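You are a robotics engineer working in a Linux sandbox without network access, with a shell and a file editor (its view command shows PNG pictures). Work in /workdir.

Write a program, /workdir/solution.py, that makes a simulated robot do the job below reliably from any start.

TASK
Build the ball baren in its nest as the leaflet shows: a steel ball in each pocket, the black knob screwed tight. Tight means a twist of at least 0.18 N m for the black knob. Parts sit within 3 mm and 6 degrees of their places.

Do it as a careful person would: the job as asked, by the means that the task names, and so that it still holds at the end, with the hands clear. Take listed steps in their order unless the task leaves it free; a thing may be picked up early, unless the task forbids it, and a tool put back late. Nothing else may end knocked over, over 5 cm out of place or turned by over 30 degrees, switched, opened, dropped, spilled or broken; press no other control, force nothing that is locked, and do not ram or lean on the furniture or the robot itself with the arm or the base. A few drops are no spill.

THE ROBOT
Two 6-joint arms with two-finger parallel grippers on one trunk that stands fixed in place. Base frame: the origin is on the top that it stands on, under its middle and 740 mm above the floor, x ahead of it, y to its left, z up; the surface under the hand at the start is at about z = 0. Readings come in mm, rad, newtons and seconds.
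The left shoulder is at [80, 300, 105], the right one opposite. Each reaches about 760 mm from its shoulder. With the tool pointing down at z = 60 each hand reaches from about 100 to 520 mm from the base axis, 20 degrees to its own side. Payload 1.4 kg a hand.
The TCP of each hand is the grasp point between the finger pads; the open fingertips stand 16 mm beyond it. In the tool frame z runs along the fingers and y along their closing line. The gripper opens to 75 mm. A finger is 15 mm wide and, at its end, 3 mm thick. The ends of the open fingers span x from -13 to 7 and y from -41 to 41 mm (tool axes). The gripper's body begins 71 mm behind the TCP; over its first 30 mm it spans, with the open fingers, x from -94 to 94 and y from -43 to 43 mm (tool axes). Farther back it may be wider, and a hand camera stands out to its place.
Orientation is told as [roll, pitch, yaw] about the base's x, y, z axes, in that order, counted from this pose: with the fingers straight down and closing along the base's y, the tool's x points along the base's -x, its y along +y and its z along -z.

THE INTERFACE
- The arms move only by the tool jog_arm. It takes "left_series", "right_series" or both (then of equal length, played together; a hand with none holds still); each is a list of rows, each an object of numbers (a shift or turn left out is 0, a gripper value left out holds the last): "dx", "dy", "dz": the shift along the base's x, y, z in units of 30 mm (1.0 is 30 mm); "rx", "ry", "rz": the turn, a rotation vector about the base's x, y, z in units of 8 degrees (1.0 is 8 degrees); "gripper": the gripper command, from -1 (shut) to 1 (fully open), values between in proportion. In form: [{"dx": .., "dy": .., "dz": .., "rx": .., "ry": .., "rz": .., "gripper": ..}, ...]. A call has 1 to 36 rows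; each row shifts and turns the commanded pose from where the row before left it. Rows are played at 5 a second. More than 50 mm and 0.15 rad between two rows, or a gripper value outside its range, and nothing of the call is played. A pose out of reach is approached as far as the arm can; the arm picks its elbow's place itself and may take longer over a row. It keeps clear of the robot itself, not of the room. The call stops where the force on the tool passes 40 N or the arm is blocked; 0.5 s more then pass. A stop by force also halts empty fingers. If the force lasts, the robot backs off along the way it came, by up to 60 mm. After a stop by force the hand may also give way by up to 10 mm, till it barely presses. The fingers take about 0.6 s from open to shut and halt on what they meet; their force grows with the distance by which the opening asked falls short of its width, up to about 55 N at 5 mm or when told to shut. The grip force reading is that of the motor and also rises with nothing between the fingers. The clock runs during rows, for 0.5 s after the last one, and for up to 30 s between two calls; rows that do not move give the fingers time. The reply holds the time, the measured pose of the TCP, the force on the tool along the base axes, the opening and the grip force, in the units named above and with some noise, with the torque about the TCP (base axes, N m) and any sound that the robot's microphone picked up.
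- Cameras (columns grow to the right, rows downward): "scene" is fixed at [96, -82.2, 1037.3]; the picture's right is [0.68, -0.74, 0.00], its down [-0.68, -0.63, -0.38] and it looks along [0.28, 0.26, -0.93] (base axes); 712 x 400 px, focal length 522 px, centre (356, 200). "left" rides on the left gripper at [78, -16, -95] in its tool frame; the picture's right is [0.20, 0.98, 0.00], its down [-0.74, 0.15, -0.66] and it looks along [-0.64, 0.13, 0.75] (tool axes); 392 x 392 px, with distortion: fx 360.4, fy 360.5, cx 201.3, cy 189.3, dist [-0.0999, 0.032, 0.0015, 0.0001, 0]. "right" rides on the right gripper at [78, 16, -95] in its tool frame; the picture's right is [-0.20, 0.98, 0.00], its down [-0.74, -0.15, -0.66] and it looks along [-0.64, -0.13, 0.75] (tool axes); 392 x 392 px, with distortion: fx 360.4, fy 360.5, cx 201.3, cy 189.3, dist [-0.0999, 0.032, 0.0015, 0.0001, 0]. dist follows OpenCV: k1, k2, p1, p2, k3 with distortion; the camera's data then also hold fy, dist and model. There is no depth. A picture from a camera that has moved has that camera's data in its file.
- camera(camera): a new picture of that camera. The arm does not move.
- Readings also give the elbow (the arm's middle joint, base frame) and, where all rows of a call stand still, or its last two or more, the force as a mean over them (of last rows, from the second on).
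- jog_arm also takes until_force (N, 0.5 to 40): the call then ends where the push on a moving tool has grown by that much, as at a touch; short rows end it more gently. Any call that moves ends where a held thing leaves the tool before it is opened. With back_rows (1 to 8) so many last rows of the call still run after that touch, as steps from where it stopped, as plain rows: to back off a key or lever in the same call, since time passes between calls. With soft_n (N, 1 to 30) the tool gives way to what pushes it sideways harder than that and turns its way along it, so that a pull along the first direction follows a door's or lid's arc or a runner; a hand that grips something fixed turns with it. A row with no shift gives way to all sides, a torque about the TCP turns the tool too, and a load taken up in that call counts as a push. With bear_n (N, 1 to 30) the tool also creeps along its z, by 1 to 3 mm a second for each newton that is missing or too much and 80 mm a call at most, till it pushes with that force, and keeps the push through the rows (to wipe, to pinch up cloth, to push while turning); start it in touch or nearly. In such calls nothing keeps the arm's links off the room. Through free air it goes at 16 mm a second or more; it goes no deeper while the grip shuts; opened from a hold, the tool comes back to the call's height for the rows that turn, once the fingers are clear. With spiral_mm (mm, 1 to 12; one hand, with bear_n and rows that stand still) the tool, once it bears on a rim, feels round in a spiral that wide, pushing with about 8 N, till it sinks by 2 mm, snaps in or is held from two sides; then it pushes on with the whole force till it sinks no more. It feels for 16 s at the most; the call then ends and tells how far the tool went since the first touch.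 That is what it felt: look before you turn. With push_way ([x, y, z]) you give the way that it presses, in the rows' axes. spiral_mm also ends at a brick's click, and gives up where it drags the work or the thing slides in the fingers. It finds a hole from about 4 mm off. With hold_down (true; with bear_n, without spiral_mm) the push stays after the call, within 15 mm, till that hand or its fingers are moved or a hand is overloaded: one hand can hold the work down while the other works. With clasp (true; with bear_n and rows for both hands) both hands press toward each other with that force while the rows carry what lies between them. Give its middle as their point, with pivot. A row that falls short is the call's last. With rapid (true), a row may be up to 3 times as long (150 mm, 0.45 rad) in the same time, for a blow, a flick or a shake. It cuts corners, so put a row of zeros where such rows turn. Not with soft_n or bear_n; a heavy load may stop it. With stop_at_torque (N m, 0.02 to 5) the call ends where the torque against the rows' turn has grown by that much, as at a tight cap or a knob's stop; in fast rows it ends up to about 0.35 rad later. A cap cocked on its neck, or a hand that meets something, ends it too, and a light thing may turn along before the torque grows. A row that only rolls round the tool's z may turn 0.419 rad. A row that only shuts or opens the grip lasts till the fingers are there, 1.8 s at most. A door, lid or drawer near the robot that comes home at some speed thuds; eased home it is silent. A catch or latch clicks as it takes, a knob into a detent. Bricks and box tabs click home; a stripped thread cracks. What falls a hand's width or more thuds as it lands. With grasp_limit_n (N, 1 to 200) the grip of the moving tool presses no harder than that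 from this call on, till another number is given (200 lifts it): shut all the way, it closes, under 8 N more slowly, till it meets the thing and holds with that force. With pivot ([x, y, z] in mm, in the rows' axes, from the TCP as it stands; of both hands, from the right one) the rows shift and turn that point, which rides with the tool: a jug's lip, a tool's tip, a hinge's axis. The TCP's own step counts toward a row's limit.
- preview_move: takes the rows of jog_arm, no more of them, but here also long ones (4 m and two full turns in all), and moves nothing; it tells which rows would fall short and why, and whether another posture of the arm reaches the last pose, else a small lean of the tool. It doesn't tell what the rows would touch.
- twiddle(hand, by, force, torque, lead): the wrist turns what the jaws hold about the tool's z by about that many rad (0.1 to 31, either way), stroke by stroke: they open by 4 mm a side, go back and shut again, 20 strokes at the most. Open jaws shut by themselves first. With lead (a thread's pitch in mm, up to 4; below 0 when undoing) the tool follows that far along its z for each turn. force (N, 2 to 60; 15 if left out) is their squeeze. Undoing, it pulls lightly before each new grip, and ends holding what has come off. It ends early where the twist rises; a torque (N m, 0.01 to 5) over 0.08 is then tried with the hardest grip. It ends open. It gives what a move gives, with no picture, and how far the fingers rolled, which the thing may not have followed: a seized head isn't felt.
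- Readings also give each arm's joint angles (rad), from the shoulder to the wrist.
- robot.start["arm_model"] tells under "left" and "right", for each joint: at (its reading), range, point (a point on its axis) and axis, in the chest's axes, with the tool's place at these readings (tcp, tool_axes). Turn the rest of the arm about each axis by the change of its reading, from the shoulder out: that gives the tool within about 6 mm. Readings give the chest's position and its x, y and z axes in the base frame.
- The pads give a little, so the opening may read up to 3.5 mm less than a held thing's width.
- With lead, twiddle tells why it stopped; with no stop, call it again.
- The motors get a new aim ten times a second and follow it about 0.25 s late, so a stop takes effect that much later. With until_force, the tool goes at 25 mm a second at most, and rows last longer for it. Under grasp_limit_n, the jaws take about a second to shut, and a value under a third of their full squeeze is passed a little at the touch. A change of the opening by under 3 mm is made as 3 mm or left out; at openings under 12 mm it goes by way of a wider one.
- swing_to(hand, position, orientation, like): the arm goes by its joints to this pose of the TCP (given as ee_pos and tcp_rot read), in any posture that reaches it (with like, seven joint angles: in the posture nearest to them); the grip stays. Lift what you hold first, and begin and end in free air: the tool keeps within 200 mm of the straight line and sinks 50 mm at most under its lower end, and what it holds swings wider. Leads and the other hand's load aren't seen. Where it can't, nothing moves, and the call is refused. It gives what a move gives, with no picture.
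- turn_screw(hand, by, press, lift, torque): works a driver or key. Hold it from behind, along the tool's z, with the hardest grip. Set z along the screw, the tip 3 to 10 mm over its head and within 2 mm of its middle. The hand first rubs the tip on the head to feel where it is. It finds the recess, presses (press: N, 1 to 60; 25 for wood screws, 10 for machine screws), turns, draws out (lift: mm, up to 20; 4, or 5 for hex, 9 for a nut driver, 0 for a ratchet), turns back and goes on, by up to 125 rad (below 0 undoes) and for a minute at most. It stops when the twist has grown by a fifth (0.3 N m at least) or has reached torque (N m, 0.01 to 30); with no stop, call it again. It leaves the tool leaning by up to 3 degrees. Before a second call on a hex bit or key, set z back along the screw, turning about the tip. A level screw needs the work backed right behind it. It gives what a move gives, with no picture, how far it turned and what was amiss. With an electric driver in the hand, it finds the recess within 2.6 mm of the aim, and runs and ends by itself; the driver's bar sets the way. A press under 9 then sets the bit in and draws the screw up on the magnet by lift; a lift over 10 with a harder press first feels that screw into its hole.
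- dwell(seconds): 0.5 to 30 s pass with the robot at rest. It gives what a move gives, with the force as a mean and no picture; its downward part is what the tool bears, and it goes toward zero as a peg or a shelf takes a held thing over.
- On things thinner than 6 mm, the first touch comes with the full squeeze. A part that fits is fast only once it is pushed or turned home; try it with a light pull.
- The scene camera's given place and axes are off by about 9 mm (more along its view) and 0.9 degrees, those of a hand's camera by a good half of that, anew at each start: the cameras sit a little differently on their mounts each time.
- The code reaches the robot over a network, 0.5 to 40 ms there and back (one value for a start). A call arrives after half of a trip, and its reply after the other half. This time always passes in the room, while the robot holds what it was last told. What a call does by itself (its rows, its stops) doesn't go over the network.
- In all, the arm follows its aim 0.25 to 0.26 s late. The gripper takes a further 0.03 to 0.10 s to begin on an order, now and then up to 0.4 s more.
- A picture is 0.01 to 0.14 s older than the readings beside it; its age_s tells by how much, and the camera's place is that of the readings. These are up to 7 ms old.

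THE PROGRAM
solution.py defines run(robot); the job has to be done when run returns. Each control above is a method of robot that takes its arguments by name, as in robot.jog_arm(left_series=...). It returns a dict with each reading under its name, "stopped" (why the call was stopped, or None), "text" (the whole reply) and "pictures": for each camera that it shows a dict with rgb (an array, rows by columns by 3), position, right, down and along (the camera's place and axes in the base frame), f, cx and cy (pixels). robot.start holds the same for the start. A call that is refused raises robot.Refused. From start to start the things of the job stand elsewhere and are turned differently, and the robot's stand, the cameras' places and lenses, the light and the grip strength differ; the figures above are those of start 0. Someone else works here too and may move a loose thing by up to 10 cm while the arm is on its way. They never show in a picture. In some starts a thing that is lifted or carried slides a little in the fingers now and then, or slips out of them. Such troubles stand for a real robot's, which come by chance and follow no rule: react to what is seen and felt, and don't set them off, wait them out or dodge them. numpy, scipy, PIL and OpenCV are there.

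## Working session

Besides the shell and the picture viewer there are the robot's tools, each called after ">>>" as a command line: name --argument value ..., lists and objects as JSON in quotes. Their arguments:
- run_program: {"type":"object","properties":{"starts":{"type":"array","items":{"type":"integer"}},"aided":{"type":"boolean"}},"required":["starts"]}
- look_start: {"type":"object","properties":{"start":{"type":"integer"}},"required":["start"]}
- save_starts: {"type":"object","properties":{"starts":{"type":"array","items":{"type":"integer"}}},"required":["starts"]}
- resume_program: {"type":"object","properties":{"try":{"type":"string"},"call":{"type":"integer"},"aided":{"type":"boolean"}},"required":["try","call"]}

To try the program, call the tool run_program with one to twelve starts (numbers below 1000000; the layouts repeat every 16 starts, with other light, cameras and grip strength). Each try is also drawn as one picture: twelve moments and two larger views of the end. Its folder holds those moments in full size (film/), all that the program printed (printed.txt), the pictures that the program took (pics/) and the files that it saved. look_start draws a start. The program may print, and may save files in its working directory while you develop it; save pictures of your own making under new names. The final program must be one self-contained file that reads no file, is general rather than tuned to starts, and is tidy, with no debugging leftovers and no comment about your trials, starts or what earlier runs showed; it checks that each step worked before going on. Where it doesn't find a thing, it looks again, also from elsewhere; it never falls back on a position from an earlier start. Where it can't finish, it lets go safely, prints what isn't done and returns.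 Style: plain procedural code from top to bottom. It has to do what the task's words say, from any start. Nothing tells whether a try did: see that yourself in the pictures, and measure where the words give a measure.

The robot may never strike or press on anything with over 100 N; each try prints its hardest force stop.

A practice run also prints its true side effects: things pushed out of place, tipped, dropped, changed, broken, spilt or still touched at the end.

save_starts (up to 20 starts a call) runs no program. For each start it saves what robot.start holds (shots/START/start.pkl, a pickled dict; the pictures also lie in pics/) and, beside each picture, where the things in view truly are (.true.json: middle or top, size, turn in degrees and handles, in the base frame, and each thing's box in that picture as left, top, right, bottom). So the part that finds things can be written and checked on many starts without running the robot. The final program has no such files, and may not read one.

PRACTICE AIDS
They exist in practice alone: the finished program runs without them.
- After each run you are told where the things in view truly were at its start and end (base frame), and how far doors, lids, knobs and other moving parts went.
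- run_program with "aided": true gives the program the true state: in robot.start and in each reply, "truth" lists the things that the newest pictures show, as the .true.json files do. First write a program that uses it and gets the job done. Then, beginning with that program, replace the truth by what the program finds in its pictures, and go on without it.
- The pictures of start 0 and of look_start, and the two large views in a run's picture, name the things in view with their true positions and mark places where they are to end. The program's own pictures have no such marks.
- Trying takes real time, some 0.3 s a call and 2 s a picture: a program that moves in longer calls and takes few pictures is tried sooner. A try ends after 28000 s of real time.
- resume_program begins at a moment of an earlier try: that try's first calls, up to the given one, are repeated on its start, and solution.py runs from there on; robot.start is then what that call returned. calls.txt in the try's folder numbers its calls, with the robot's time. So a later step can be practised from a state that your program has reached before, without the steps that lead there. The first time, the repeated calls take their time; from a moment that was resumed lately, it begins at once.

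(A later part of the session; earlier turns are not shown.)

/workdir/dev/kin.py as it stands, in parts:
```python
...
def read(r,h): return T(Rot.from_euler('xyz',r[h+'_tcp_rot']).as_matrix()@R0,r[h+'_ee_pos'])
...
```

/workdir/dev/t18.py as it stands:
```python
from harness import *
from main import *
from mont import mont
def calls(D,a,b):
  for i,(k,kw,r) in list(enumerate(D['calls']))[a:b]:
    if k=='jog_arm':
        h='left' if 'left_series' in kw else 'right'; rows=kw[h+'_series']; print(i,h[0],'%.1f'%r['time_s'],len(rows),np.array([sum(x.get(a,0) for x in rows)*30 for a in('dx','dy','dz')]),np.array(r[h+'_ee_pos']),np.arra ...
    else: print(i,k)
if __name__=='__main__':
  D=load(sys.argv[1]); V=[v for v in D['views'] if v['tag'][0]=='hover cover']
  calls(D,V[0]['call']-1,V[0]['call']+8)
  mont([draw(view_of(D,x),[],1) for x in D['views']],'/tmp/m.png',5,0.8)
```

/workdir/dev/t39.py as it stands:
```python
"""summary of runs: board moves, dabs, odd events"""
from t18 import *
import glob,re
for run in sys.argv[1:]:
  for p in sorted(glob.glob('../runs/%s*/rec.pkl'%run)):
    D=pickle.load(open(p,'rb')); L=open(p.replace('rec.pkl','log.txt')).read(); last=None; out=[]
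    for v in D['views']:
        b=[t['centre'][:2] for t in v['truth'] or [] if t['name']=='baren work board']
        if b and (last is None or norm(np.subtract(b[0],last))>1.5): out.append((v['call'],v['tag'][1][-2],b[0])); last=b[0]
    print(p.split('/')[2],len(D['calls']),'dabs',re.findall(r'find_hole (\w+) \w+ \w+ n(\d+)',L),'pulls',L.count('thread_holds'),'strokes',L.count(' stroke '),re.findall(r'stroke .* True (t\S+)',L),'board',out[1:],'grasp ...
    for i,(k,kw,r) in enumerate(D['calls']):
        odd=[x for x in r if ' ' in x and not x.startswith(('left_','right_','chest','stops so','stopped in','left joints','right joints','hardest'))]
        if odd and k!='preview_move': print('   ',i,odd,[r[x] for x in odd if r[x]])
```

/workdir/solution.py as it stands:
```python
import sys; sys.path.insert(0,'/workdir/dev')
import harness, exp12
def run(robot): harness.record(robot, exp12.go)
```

>>> run_program --starts '[51,52,55,56,58,59,60,48]' --aided true

```text
start 51: the program ran to its end; ended at 897 s after 524 calls; force stops 0; side effects: none; picture: runs/037_start51/film.png
truly, at the start (base frame, mm): steel ball middle [190.0, 118.0, 8.0], turned 53.0 degrees; steel ball middle [153.0, 157.0, 8.0], turned 29.0 degrees; steel ball middle [235.0, 309.0, 17.0], turned 83.0 degrees; steel ball middle [224.0, 243.0, 8.0], turned -76.0 degrees; steel ball middle [458.0, 302.0, 17.0], turned 4.0 degrees; steel ball middle [308.0, 65.0, 17.0], turned -79.0 degrees; steel ball middle [509.0, 252.0, 17.0], turned -7.0 degrees; steel ball middle [262.0, 71.0, 17.0], turned -135.0 degrees; white thrust disc middle [434.0, 142.0, 16.0], turned 85.0 degrees; red cushion ring middle [395.0, 327.0, 14.0], turned 25.0 degrees; beech cover middle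 [465.0, -155.0, 28.0], turned 77.0 degrees; brass collar middle [269.0, -129.0, 13.0], turned -70.0 degrees; black knob middle [274.0, -226.0, 25.0], turned -13.0 degrees; yellow t-shirt middle [472.0, -497.0, 35.0], its own corners (two of the hem, then the upper outer ends) [[395.0, -504.0, 5.0], [467.0, -495.0, 6.0], [523.0, -598.0, 5.0], [418.0, -422.0, 5.0]], the middle of its top edge [558.0, -521.0, 9.0], 21% lying open; washing tub middle [470.0, -510.0, 43.0], turned -90.0 degrees; ball plate middle [350.0, -10.0, 44.0], turned -90.0 degrees
truly, at the end (base frame, mm): steel ball middle [317.0, -9.0, 20.0], turned -157.0 degrees; steel ball middle [327.0, 14.0, 20.0], turned -144.0 degrees; white thrust disc middle [350.0, -10.0, 35.0], turned 58.0 degrees; red cushion ring middle [350.0, -11.0, 37.0], turned 57.0 degrees; beech cover middle [350.0, -10.0, 41.0], turned 103.0 degrees; black knob middle [350.0, -10.0, 83.0], turned -36.0 degrees; yellow t-shirt middle [472.0, -497.0, 35.0], its own corners (two of the hem, then the upper outer ends) [[395.0, -504.0, 5.0], [467.0, -495.0, 6.0], [523.0, -598.0, 5.0], [418.0, -422.0, 5.0]], the middle of its top edge [558.0, -521.0, 9.0], 21% lying open; washing tub middle [470.0, -510.0, 43.0], turned -90.0 degrees; ball plate middle [350.0, -10.0, 44.0], turned -92.0 degrees; baren work board middle [375.0, -10.0, 10.0], turned -90.0 degrees
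The ball baren is built and its knob is tight.
cpu 59 s

start 52: the program ran to its end; ended at 825 s after 466 calls; force stops 0; side effects: none; picture: runs/037_start52/film.png
truly, at the start (base frame, mm): steel ball middle [222.0, 234.0, 8.0], turned -19.0 degrees; steel ball middle [193.0, 190.0, 8.0], turned 36.0 degrees; steel ball middle [224.0, 311.0, 8.0], turned -79.0 degrees; steel ball middle [274.0, 352.0, 17.0], turned -135.0 degrees; steel ball middle [395.0, 460.0, 8.0], turned 122.0 degrees; steel ball middle [342.0, 263.0, 17.0], turned -90.0 degrees; steel ball middle [376.0, 361.0, 17.0], turned 44.0 degrees; steel ball middle [388.0, 423.0, 17.0], turned 49.0 degrees; white thrust disc middle [454.0, 230.0, 16.0], turned 45.0 degrees; red cushion ring middle [439.0, 358.0, 14.0], turned -90.0 degrees; beech cover middle [458.0, -103.0, 28.0], turned 70.0 degrees; brass collar middle [268.0, -45.0, 13.0], turned 149.0 degrees; black knob middle [241.0, 65.0, 25.0], turned 98.0 degrees; yellow t-shirt middle [472.0, -397.0, 35.0], its own corners (two of the hem, then the upper outer ends) [[395.0, -404.0, 5.0], [467.0, -395.0, 6.0], [523.0, -498.0, 5.0], [418.0, -322.0, 5.0]], the middle of its top edge [558.0, -421.0, 9.0], 21% lying open; washing tub middle [470.0, -410.0, 43.0], turned -90.0 degrees; ball plate middle [350.0, 90.0, 44.0], turned -90.0 degrees
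truly, at the end (base frame, mm): beech cover middle [350.0, 90.0, 41.0], turned 89.0 degrees; brass collar middle [350.0, 90.0, 64.0], turned 167.0 degrees; black knob middle [350.0, 90.0, 83.0], turned 174.0 degrees; yellow t-shirt middle [472.0, -397.0, 35.0], its own corners (two of the hem, then the upper outer ends) [[395.0, -404.0, 5.0], [467.0, -395.0, 6.0], [523.0, -498.0, 5.0], [418.0, -322.0, 5.0]], the middle of its top edge [558.0, -421.0, 9.0], 21% lying open; washing tub middle [470.0, -410.0, 43.0], turned -90.0 degrees; ball plate middle [350.0, 90.0, 44.0], turned -92.0 degrees; baren work board middle [375.0, 90.0, 10.0], turned -90.0 degrees
164 grasp ball None w29.9
The ball baren is built and its knob is tight.
cpu 47 s

start 55: the program ran to its end; ended at 944 s after 526 calls; force stops 0; side effects: none; picture: runs/037_start55/film.png
truly, at the start (base frame, mm): steel ball middle [149.0, 160.0, 8.0], turned 169.0 degrees; steel ball middle [197.0, 135.0, 17.0], turned -101.0 degrees; steel ball middle [240.0, 211.0, 17.0], turned -90.0 degrees; steel ball middle [203.0, 196.0, 17.0], turned 179.0 degrees; steel ball middle [272.0, 168.0, 17.0], turned -38.0 degrees; steel ball middle [407.0, 224.0, 17.0], turned 166.0 degrees; steel ball middle [166.0, 64.0, 8.0], turned 138.0 degrees; steel ball middle [346.0, 341.0, 8.0], turned -50.0 degrees; white thrust disc middle [419.0, 155.0, 16.0], turned -94.0 degrees; red cushion ring middle [406.0, 316.0, 14.0], turned 172.0 degrees; beech cover middle [306.0, -142.0, 28.0], turned 114.0 degrees; brass collar middle [206.0, -212.0, 13.0], turned -25.0 degrees; black knob middle [113.0, -73.0, 16.0], turned -27.0 degrees; yellow t-shirt middle [422.0, -497.0, 35.0], its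 own corners (two of the hem, then the upper outer ends) [[345.0, -504.0, 5.0], [417.0, -495.0, 6.0], [473.0, -598.0, 5.0], [368.0, -422.0, 5.0]], the middle of its top edge [508.0, -521.0, 9.0], 21% lying open; washing tub middle [420.0, -510.0, 43.0], turned -90.0 degrees; baren work board middle [325.0, -10.0, 10.0], turned -90.0 degrees
truly, at the end (base frame, mm): steel ball middle [277.0, 14.0, 20.0], turned 76.0 degrees; steel ball middle [267.0, -9.0, 20.0], turned -170.0 degrees; white thrust disc middle [300.0, -9.0, 35.0], turned -135.0 degrees; red cushion ring middle [300.0, -9.0, 37.0], turned 119.0 degrees; beech cover middle [300.0, -9.0, 41.0], turned 132.0 degrees; black knob middle [300.0, -10.0, 83.0], turned 106.0 degrees; yellow t-shirt middle [422.0, -497.0, 35.0], its own corners (two of the hem, then the upper outer ends) [[345.0, -504.0, 5.0], [417.0, -495.0, 6.0], [473.0, -598.0, 5.0], [368.0, -422.0, 5.0]], the middle of its top edge [508.0, -521.0, 9.0], 21% lying open; washing tub middle [420.0, -510.0, 43.0], turned -90.0 degrees; ball plate middle [300.0, -10.0, 44.0], turned -92.0 degrees; baren work board middle [325.0, -10.0, 10.0], turned -90.0 degrees
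348 play ['right hand out of reach, approached as far as the arm can']
366 set_aside right knob [ 277 -240   31] t101 s0.00
387 set_aside right knob [ 257 -236   29] t46 s0.00
409 set_aside right knob [ 237 -187   26] t9 s0.00
The ball baren is built and its knob is tight.
cpu 55 s

start 56: the program ran to its end; ended at 888 s after 509 calls; force stops 0; side effects: none; picture: runs/037_start56/film.png
truly, at the start (base frame, mm): steel ball middle [290.0, 115.0, 17.0], turned -90.0 degrees; steel ball middle [252.0, 218.0, 17.0], turned 180.0 degrees; steel ball middle [309.0, 215.0, 17.0], turned 75.0 degrees; steel ball middle [345.0, 347.0, 8.0], turned 102.0 degrees; steel ball middle [249.0, 179.0, 17.0], turned 165.0 degrees; steel ball middle [374.0, 268.0, 17.0], turned 36.0 degrees; steel ball middle [474.0, 324.0, 17.0], turned -158.0 degrees; white thrust disc middle [467.0, 144.0, 16.0], turned -45.0 degrees; red cushion ring middle [508.0, 254.0, 14.0], turned 52.0 degrees; beech cover middle [458.0, -203.0, 28.0], turned 65.0 degrees; black knob middle [125.0, -107.0, 16.0], turned -158.0 degrees; yellow t-shirt middle [472.0, -497.0, 35.0], its own corners (two of the hem, then the upper outer ends) [[395.0, -504.0, 5.0], [467.0, -495.0, 6.0], [523.0, -598.0, 5.0], [418.0, -422.0, 5.0]], the middle of its top edge [558.0, -521.0, 9.0], 21% lying open; washing tub middle [470.0, -510.0, 43.0], turned -90.0 degrees; ball plate middle [350.0, -10.0, 44.0], turned -90.0 degrees; baren work board middle [375.0, -10.0, 10.0], turned -90.0 degrees; ball baren leaflet middle [638.0, -10.0, 133.0], turned -90.0 degrees
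truly, at the end (base frame, mm): steel ball middle [327.0, 14.0, 20.0], turned -45.0 degrees; white thrust disc middle [349.0, -10.0, 35.0], turned -73.0 degrees; red cushion ring middle [350.0, -10.0, 37.0], turned 0.0 degrees; beech cover middle [349.0, -10.0, 41.0], turned 89.0 degrees; brass collar middle [350.0, -9.0, 64.0], turned -106.0 degrees; black knob middle [350.0, -10.0, 83.0], turned -111.0 degrees; yellow t-shirt middle [472.0, -497.0, 35.0], its own corners (two of the hem, then the upper outer ends) [[395.0, -504.0, 5.0], [467.0, -495.0, 6.0], [523.0, -598.0, 5.0], [418.0, -422.0, 5.0]], the middle of its top edge [558.0, -521.0, 9.0], 21% lying open; washing tub middle [470.0, -510.0, 43.0], turned -90.0 degrees; ball plate middle [350.0, -10.0, 44.0], turned -92.0 degrees; baren work board middle [375.0, -10.0, 10.0], turned -90.0 degrees
183 grasp ball None w30.2
The ball baren is built and its knob is tight.
cpu 52 s

start 58: the program ran to its end; ended at 860 s after 479 calls; force stops 0; side effects: none; picture: runs/037_start58/film.png
truly, at the start (base frame, mm): steel ball middle [217.0, 131.0, 8.0], turned 2.0 degrees; steel ball middle [216.0, 223.0, 8.0], turned 37.0 degrees; steel ball middle [224.0, 277.0, 8.0], turned 47.0 degrees; steel ball middle [305.0, 300.0, 17.0], turned 111.0 degrees; steel ball middle [244.0, 91.0, 17.0], turned 70.0 degrees; steel ball middle [259.0, 123.0, 17.0], turned 71.0 degrees; steel ball middle [438.0, 407.0, 8.0], turned 106.0 degrees; steel ball middle [501.0, 342.0, 17.0], turned 77.0 degrees; white thrust disc middle [439.0, 180.0, 16.0], turned -106.0 degrees; red cushion ring middle [393.0, 323.0, 14.0], turned 50.0 degrees; beech cover middle [456.0, -112.0, 28.0], turned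 -124.0 degrees; brass collar middle [182.0, -42.0, 4.0], turned -26.0 degrees; black knob middle [273.0, -193.0, 25.0], turned -131.0 degrees; yellow t-shirt middle [472.0, -447.0, 35.0], its own corners (two of the hem, then the upper outer ends) [[395.0, -454.0, 5.0], [467.0, -445.0, 6.0], [523.0, -548.0, 5.0], [418.0, -372.0, 5.0]], the middle of its top edge [558.0, -471.0, 9.0], 21% lying open; washing tub middle [470.0, -460.0, 43.0], turned -90.0 degrees; ball plate middle [350.0, 40.0, 44.0], turned -90.0 degrees
truly, at the end (base frame, mm): steel ball middle [317.0, 41.0, 20.0], turned 34.0 degrees; steel ball middle [327.0, 64.0, 20.0], turned -157.0 degrees; white thrust disc middle [350.0, 41.0, 35.0], turned -139.0 degrees; red cushion ring middle [351.0, 40.0, 37.0], turned 10.0 degrees; beech cover middle [350.0, 40.0, 41.0], turned -108.0 degrees; black knob middle [350.0, 40.0, 83.0], turned -70.0 degrees; yellow t-shirt middle [472.0, -447.0, 35.0], its own corners (two of the hem, then the upper outer ends) [[395.0, -454.0, 5.0], [467.0, -445.0, 6.0], [523.0, -548.0, 5.0], [418.0, -372.0, 5.0]], the middle of its top edge [558.0, -471.0, 9.0], 21% lying open; washing tub middle [470.0, -460.0, 43.0], turned -90.0 degrees; ball plate middle [350.0, 40.0, 44.0], turned -92.0 degrees; baren work board middle [375.0, 40.0, 10.0], turned -90.0 degrees
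287 find_hole ring FAILED
287 slide_on ring False
The ball baren is built and its knob is tight.
cpu 46 s

start 59: the program ran to its end; ended at 788 s after 447 calls; force stops 0; side effects: none; picture: runs/037_start59/film.png
truly, at the start (base frame, mm): steel ball middle [141.0, 97.0, 8.0], turned 84.0 degrees; steel ball middle [230.0, 29.0, 17.0], turned 136.0 degrees; steel ball middle [269.0, 184.0, 17.0], turned 57.0 degrees; steel ball middle [203.0, 164.0, 17.0], turned -107.0 degrees; steel ball middle [299.0, 27.0, 17.0], turned -102.0 degrees; steel ball middle [349.0, 193.0, 17.0], turned -20.0 degrees; steel ball middle [433.0, 303.0, 8.0], turned 116.0 degrees; steel ball middle [171.0, -3.0, 8.0], turned -146.0 degrees; white thrust disc middle [405.0, 98.0, 16.0], turned 29.0 degrees; red cushion ring middle [416.0, 218.0, 14.0], turned -114.0 degrees; beech cover middle [365.0, -241.0, 28.0], turned 93.0 degrees; brass collar middle [221.0, -166.0, 13.0], turned 147.0 degrees; black knob middle [167.0, -240.0, 16.0], turned 95.0 degrees; yellow t-shirt middle [422.0, -547.0, 35.0], its own corners (two of the hem, then the upper outer ends) [[345.0, -554.0, 5.0], [417.0, -545.0, 6.0], [473.0, -648.0, 5.0], [368.0, -472.0, 5.0]], the middle of its top edge [508.0, -571.0, 9.0], 21% lying open; baren work board middle [325.0, -60.0, 10.0], turned -90.0 degrees; ball plate middle [300.0, -60.0, 44.0], turned -90.0 degrees
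truly, at the end (base frame, mm): steel ball middle [277.0, -36.0, 20.0], turned 78.0 degrees; steel ball middle [267.0, -59.0, 20.0], turned -37.0 degrees; white thrust disc middle [300.0, -59.0, 35.0], turned 7.0 degrees; red cushion ring middle [300.0, -58.0, 37.0], turned -155.0 degrees; beech cover middle [299.0, -59.0, 41.0], turned 119.0 degrees; black knob middle [300.0, -60.0, 83.0], turned -137.0 degrees; yellow t-shirt middle [422.0, -547.0, 35.0], its own corners (two of the hem, then the upper outer ends) [[345.0, -554.0, 5.0], [417.0, -545.0, 6.0], [473.0, -648.0, 5.0], [368.0, -472.0, 5.0]], the middle of its top edge [508.0, -571.0, 9.0], 21% lying open; washing tub middle [420.0, -560.0, 43.0], turned -90.0 degrees; ball plate middle [300.0, -60.0, 44.0], turned -92.0 degrees; baren work board middle [325.0, -60.0, 10.0], turned -90.0 degrees
322 measure_grip collar [ 2.9  0.  -1.3] [ 1.  -0.2  0. ]
The ball baren is built and its knob is tight.
cpu 44 s

start 60: the program ran to its end; ended at 951 s after 557 calls; force stops 0; side effects: none; picture: runs/037_start60/film.png
truly, at the start (base frame, mm): steel ball middle [204.0, 8.0, 8.0], turned 53.0 degrees; steel ball middle [187.0, 74.0, 8.0], turned -123.0 degrees; steel ball middle [290.0, 111.0, 17.0], turned -90.0 degrees; steel ball middle [237.0, 121.0, 17.0], turned 176.0 degrees; steel ball middle [454.0, 189.0, 17.0], turned -93.0 degrees; steel ball middle [409.0, 130.0, 17.0], turned 106.0 degrees; steel ball middle [266.0, 81.0, 17.0], turned 96.0 degrees; white thrust disc middle [393.0, 26.0, 16.0], turned -155.0 degrees; red cushion ring middle [434.0, 254.0, 9.0], turned -179.0 degrees; beech cover middle [460.0, -305.0, 28.0], turned 2.0 degrees; brass collar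 middle [331.0, -220.0, 13.0], turned -27.0 degrees; black knob middle [220.0, -312.0, 16.0], turned 0.0 degrees; ball plate middle [350.0, -110.0, 44.0], turned -90.0 degrees; baren work board middle [375.0, -110.0, 10.0], turned -90.0 degrees; ball baren leaflet middle [641.0, -167.0, 133.0], turned -88.0 degrees; yellow t-shirt middle [472.0, -597.0, 35.0], its own corners (two of the hem, then the upper outer ends) [[395.0, -604.0, 5.0], [467.0, -595.0, 6.0], [523.0, -698.0, 5.0], [418.0, -522.0, 5.0]], the middle of its top edge [558.0, -621.0, 9.0], 21% lying open
truly, at the end (base frame, mm): steel ball middle [312.0, -104.0, 20.0], turned -128.0 degrees; steel ball middle [346.0, -71.0, 20.0], turned 166.0 degrees; steel ball middle [322.0, -80.0, 20.0], turned -97.0 degrees; white thrust disc middle [344.0, -104.0, 35.0], turned -170.0 degrees; red cushion ring middle [344.0, -103.0, 37.0], turned -162.0 degrees; beech cover middle [344.0, -104.0, 41.0], turned 29.0 degrees; brass collar middle [345.0, -105.0, 64.0], turned -15.0 degrees; black knob middle [345.0, -104.0, 83.0], turned 94.0 degrees; ball plate middle [345.0, -104.0, 44.0], turned -91.0 degrees; baren work board middle [370.0, -104.0, 10.0], turned -90.0 degrees; yellow t-shirt middle [472.0, -597.0, 35.0], its own corners (two of the hem, then the upper outer ends) [[395.0, -604.0, 5.0], [467.0, -595.0, 6.0], [523.0, -698.0, 5.0], [418.0, -522.0, 5.0]], the middle of its top edge [558.0, -621.0, 9.0], 21% lying open; washing tub middle [470.0, -610.0, 43.0], turned -90.0 degrees
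376 measure_grip knob [ 2.2  0.4 -2. ] [ 2.4  0.7 -0.5]
387 measure_grip knob [-3.6 -0.3  2.9] [-4.1 -1.7  0.1]
416 measure_grip knob [ 3.7 -0.4 -3.4] [ 3.8  3.2 -0.3]
424 measure_grip knob [-3.4 -0.2  3.8] [-4.  -1.2  0.2]
435 play stopped in row 24 (right hand): the held thing left the tool; the commanded
435 start_thread right False
438 find_on_stud knob [ 347 -101   91] t9 s0.92 [ 1.3  2.2 75.5] err [ 4.1 -3.   0.8] t0
441 find_on_stud knob [ 345 -100   88] t0 s0.91 [-1.2  1.2 72.1] err [ 4.1 -3.6 -2.4] t0
448 measure_grip knob [-2.9 -0.7 -0.5] [ 0.1 -2.  -0.2]
The ball baren is built and its knob is tight.
cpu 62 s

start 48: the program ran to its end; ended at 969 s after 520 calls; force stops 0; side effects: none; picture: runs/037_start48/film.png
truly, at the start (base frame, mm): steel ball middle [224.0, 239.0, 8.0], turned -55.0 degrees; steel ball middle [290.0, 263.0, 17.0], turned -90.0 degrees; steel ball middle [322.0, 314.0, 17.0], turned -113.0 degrees; steel ball middle [251.0, 285.0, 17.0], turned 150.0 degrees; steel ball middle [323.0, 203.0, 17.0], turned -148.0 degrees; steel ball middle [373.0, 342.0, 17.0], turned 34.0 degrees; steel ball middle [374.0, 446.0, 8.0], turned -168.0 degrees; steel ball middle [392.0, 378.0, 17.0], turned 176.0 degrees; white thrust disc middle [441.0, 199.0, 16.0], turned 177.0 degrees; red cushion ring middle [432.0, 452.0, 10.0], turned 104.0 degrees; beech cover middle [446.0, -120.0, 28.0], turned -117.0 degrees; brass collar middle [215.0, -45.0, 4.0], turned 78.0 degrees; black knob middle [157.0, 135.0, 16.0], turned -71.0 degrees; yellow t-shirt middle [472.0, -397.0, 35.0], its own corners (two of the hem, then the upper outer ends) [[395.0, -404.0, 5.0], [467.0, -395.0, 6.0], [523.0, -498.0, 5.0],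 [418.0, -322.0, 5.0]], the middle of its top edge [558.0, -421.0, 9.0], 21% lying open; washing tub middle [470.0, -410.0, 43.0], turned -90.0 degrees; ball plate middle [350.0, 90.0, 44.0], turned -90.0 degrees
truly, at the end (base frame, mm): beech cover middle [350.0, 91.0, 41.0], turned -98.0 degrees; brass collar middle [350.0, 91.0, 64.0], turned 25.0 degrees; black knob middle [350.0, 90.0, 83.0], turned 168.0 degrees; yellow t-shirt middle [472.0, -397.0, 35.0], its own corners (two of the hem, then the upper outer ends) [[395.0, -404.0, 5.0], [467.0, -395.0, 6.0], [523.0, -498.0, 5.0], [418.0, -322.0, 5.0]], the middle of its top edge [558.0, -421.0, 9.0], 21% lying open; washing tub middle [470.0, -410.0, 43.0], turned -90.0 degrees; ball plate middle [350.0, 90.0, 44.0], turned -92.0 degrees; baren work board middle [375.0, 90.0, 10.0], turned -90.0 degrees
370 play ['left hand out of reach, approached as far as the arm can']
390 set_aside left knob [294 -21  31] t100 s0.00
411 set_aside left knob [286 -27  28] t21 s0.00
435 measure_grip knob [ 4.2 -0.6 -4.1] [ 3.7 -2.6 -0.2]
518 play ['left hand out of reach, approached as far as the arm can']
The ball baren is built and its knob is tight.
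cpu 60 s
```

```bash
cd /workdir; cp dev/main.py solution.py; cd dev; python3 t39.py 037 | cut -c1-230 | head -50
```

```text
037_start48 520 dabs [] pulls 1 strokes 10 ['t0.67'] board [] grasps 8
    369 ['left hand out of reach, approached as far as the arm can'] ["row 19 (row 19: the arm would meet the robot's body; short by 2.0 mm and 0.07 rad)"]
    517 ['left hand out of reach, approached as far as the arm can'] ["row 1 (row 1: the arm can't take that pose from this posture; short by 0.0 mm and 0.07 rad)"]
037_start51 524 dabs [] pulls 3 strokes 10 ['t0.65'] board [] grasps 8
037_start52 466 dabs [] pulls 1 strokes 10 ['t0.65'] board [] grasps 9
037_start55 526 dabs [] pulls 1 strokes 10 ['t0.62'] board [] grasps 8
    347 ['right hand out of reach, approached as far as the arm can'] ["row 12 (row 12: the arm would meet the robot's body; short by 2.0 mm and 0.052 rad)"]
037_start56 509 dabs [] pulls 1 strokes 10 ['t0.69'] board [] grasps 9
037_start58 479 dabs [] pulls 1 strokes 10 ['t0.64'] board [] grasps 8
037_start59 447 dabs [] pulls 1 strokes 10 ['t0.66'] board [] grasps 8
037_start60 557 dabs [] pulls 7 strokes 10 ['t0.62'] board [(438, 'find_on_stud', [370.0, -104.0])] grasps 8
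```

```bash
cd /workdir/dev; cmp main.py ../solution.py; awk '$1>=335 && $1<=462' ../runs/037_start60/log.txt | cut -c1-170; echo; awk '$1>=255 && $1<=305' ../runs/037_start58/log.txt | cut -c1-140
```

```text
337 measure_grip collar [-0. -0.  0.] [0.  0.1 0. ]
338 dab off [0.  0.1] z69.5
339 find_hole collar right True
343 slide_on collar True
345 find_on_stud collar [ 352 -106   64] t1 s0.89 [-0.2  0.2 60.4] err [-0.2  1.2  0.4] t0
346 plan_hold knob right yaw -42 lean 5 roll 0
355 examine right True knob [ 225 -312   15] t0 s0.93 err [ 9.  -7.5 -0.6] t0
356 plan_hold knob right yaw -42 lean 5 roll 0
361 grasp knob [ 0.4  0.1 29.4] w42.6
364 measure_grip knob [-1.7 -0.4  0.4] [-1.6 -0.7 -0.2]
372 measure_grip knob [-0.6 -0.2  0.5] [-1.3 -0.2 -0.6]
373 dab off [ 1.  -2.5] z73.4
374 measure_grip knob [ 0.8 -0.2 -0.6] [ 0.8  1.4 -0.4]
376 measure_grip knob [ 2.2  0.4 -2. ] [ 2.4  0.7 -0.5]
378 measure_grip knob [ 0.7 -0.1 -0.7] [ 0.  -0.2 -0.4]
386 thread_holds False [([351.0, -106.0, 90.0], 145.0, 1), ([350.0, -110.0, 44.0], -90.0, 0)]
387 measure_grip knob [-3.6 -0.3  2.9] [-4.1 -1.7  0.1]
389 measure_grip knob [ 0.1 -0.1 -0. ] [ 0.   0.4 -0.1]
391 measure_grip knob [-0.1  0.2  0.1] [ 0.1 -0.7  0.1]
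399 thread_holds False [([345.0, -113.0, 90.0], 109.0, 1), ([350.0, -110.0, 44.0], -90.0, 0)]
400 measure_grip knob [0.6 0.  0.2] [ 1.7  0.7 -0.1]
402 measure_grip knob [-0.4  0.1  0.3] [-0.5 -0.2  0.2]
404 measure_grip knob [ 0.3 -0.1 -0.3] [0.3 0.4 0.2]
411 thread_holds False [([352.0, -106.0, 90.0], 74.0, 1), ([350.0, -110.0, 44.0], -90.0, 0)]
412 measure_grip knob [ 0.1  0.3 -0.2] [ 0.3 -0.9 -0. ]
414 measure_grip knob [-0.1 -0.   0.1] [-0.2 -0.1 -0.4]
416 measure_grip knob [ 3.7 -0.4 -3.4] [ 3.8  3.2 -0.3]
423 thread_holds False [([343.0, -115.0, 91.0], 37.0, 1), ([350.0, -111.0, 44.0], -90.0, 0)]
424 measure_grip knob [-3.4 -0.2  3.8] [-4.  -1.2  0.2]
426 measure_grip knob [ 1.6  0.1 -1.4] [ 3.3  1.5 -0. ]
428 measure_grip knob [-1.5  0.2  1.2] [-2.4 -2.5  0.1]
434 thread_holds False [([354.0, -107.0, 90.0], 2.0, 1), ([350.0, -111.0, 44.0], -90.0, 0)]
435 play stopped in row 24 (right hand): the held thing left the tool; the commanded
435 start_thread right False
438 find_on_stud knob [ 347 -101   91] t9 s0.92 [ 1.3  2.2 75.5] err [ 4.1 -3.   0.8] t0
438 plan_hold knob right yaw 32 lean 5 roll 0
441 find_on_stud knob [ 345 -100   88] t0 s0.91 [-1.2  1.2 72.1] err [ 4.1 -3.6 -2.4] t0
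441 examine right True knob [ 345 -100   88] t0 s0.91 err [ 4.1 -3.6 -2.4] t0
441 plan_hold knob right yaw 36 lean 5 roll 0
445 grasp knob [ 0.6 -0.  29.6] w42.6
448 measure_grip knob [-2.9 -0.7 -0.5] [ 0.1 -2.  -0.2]
454 measure_grip knob [0.1 0.  0. ] [ 0.  -0.2 -0.2]
455 dab off [ 0.8 -2.7] z72.2
456 measure_grip knob [-0.  -0.2  0. ] [-0.2  0.1 -0.2]
458 measure_grip knob [-0.   0.   0.1] [ 0.1 -0.1  0.1]
460 measure_grip knob [ 0.1 -0.  -0.1] [-0.2  0.3  0.4]

256 examine left True ring [396 320  14] t0 s1.26 err [1.2 0.5 0.4] t0
256 plan_hold ring left yaw -0 lean 5 roll 0
261 grasp ring [-0.3 -0.  17.5] w43.9
265 measure_grip ring [ 0.8  0.1 -0.7] [ 0.5  0.1 -0.6]
271 measure_grip ring [ 0.2 -0.1 -0.4] [-0.1  0.1 -0.1]
272 dab off [0.6 0. ] z40.6
273 dab off [ 0.8 -1.1] z41.4
274 dab off [ 1.6 -1.1] z41.6
275 dab off [ 0.6 -0.8] z40.9
276 dab off [1.7 0.1] z41.0
277 dab off [-0.9 -0.3] z40.8
278 dab off [-0.4 -2.6] z41.3
279 dab off [ 2.6 -3.7] z41.0
280 dab off [0.  2.1] z41.1
281 dab off [ 3.8 -1.3] z40.9
282 dab off [ 0.9 -2.2] z40.8
283 dab off [1.2 0.9] z41.1
284 dab off [ 3.6 -0.4] z41.0
285 dab off [ 2.2 -1. ] z40.8
286 dab off [-1.5 -2.1] z41.0
287 dab off [3.1 0.9] z40.8
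287 find_hole ring left False
287 find_hole ring FAILED
287 slide_on ring False
290 measure_grip ring [ 0.3 -0.1 -0.6] [-0.4  0.1 -0.2]
301 measure_grip ring [-0.2  0.1  0. ] [ 0.3 -0.5 -0.1]
302 dab off [-0.6  0.3] z41.5
304 dab off [ 1.1 -0.7] z39.7
```

```bash
cd /workdir; cmp solution.py dev/main.py && echo same; wc -l solution.py; python3 -c "import ast;ast.parse(open('solution.py').read())"
```

```text
same
1814 solution.py
```

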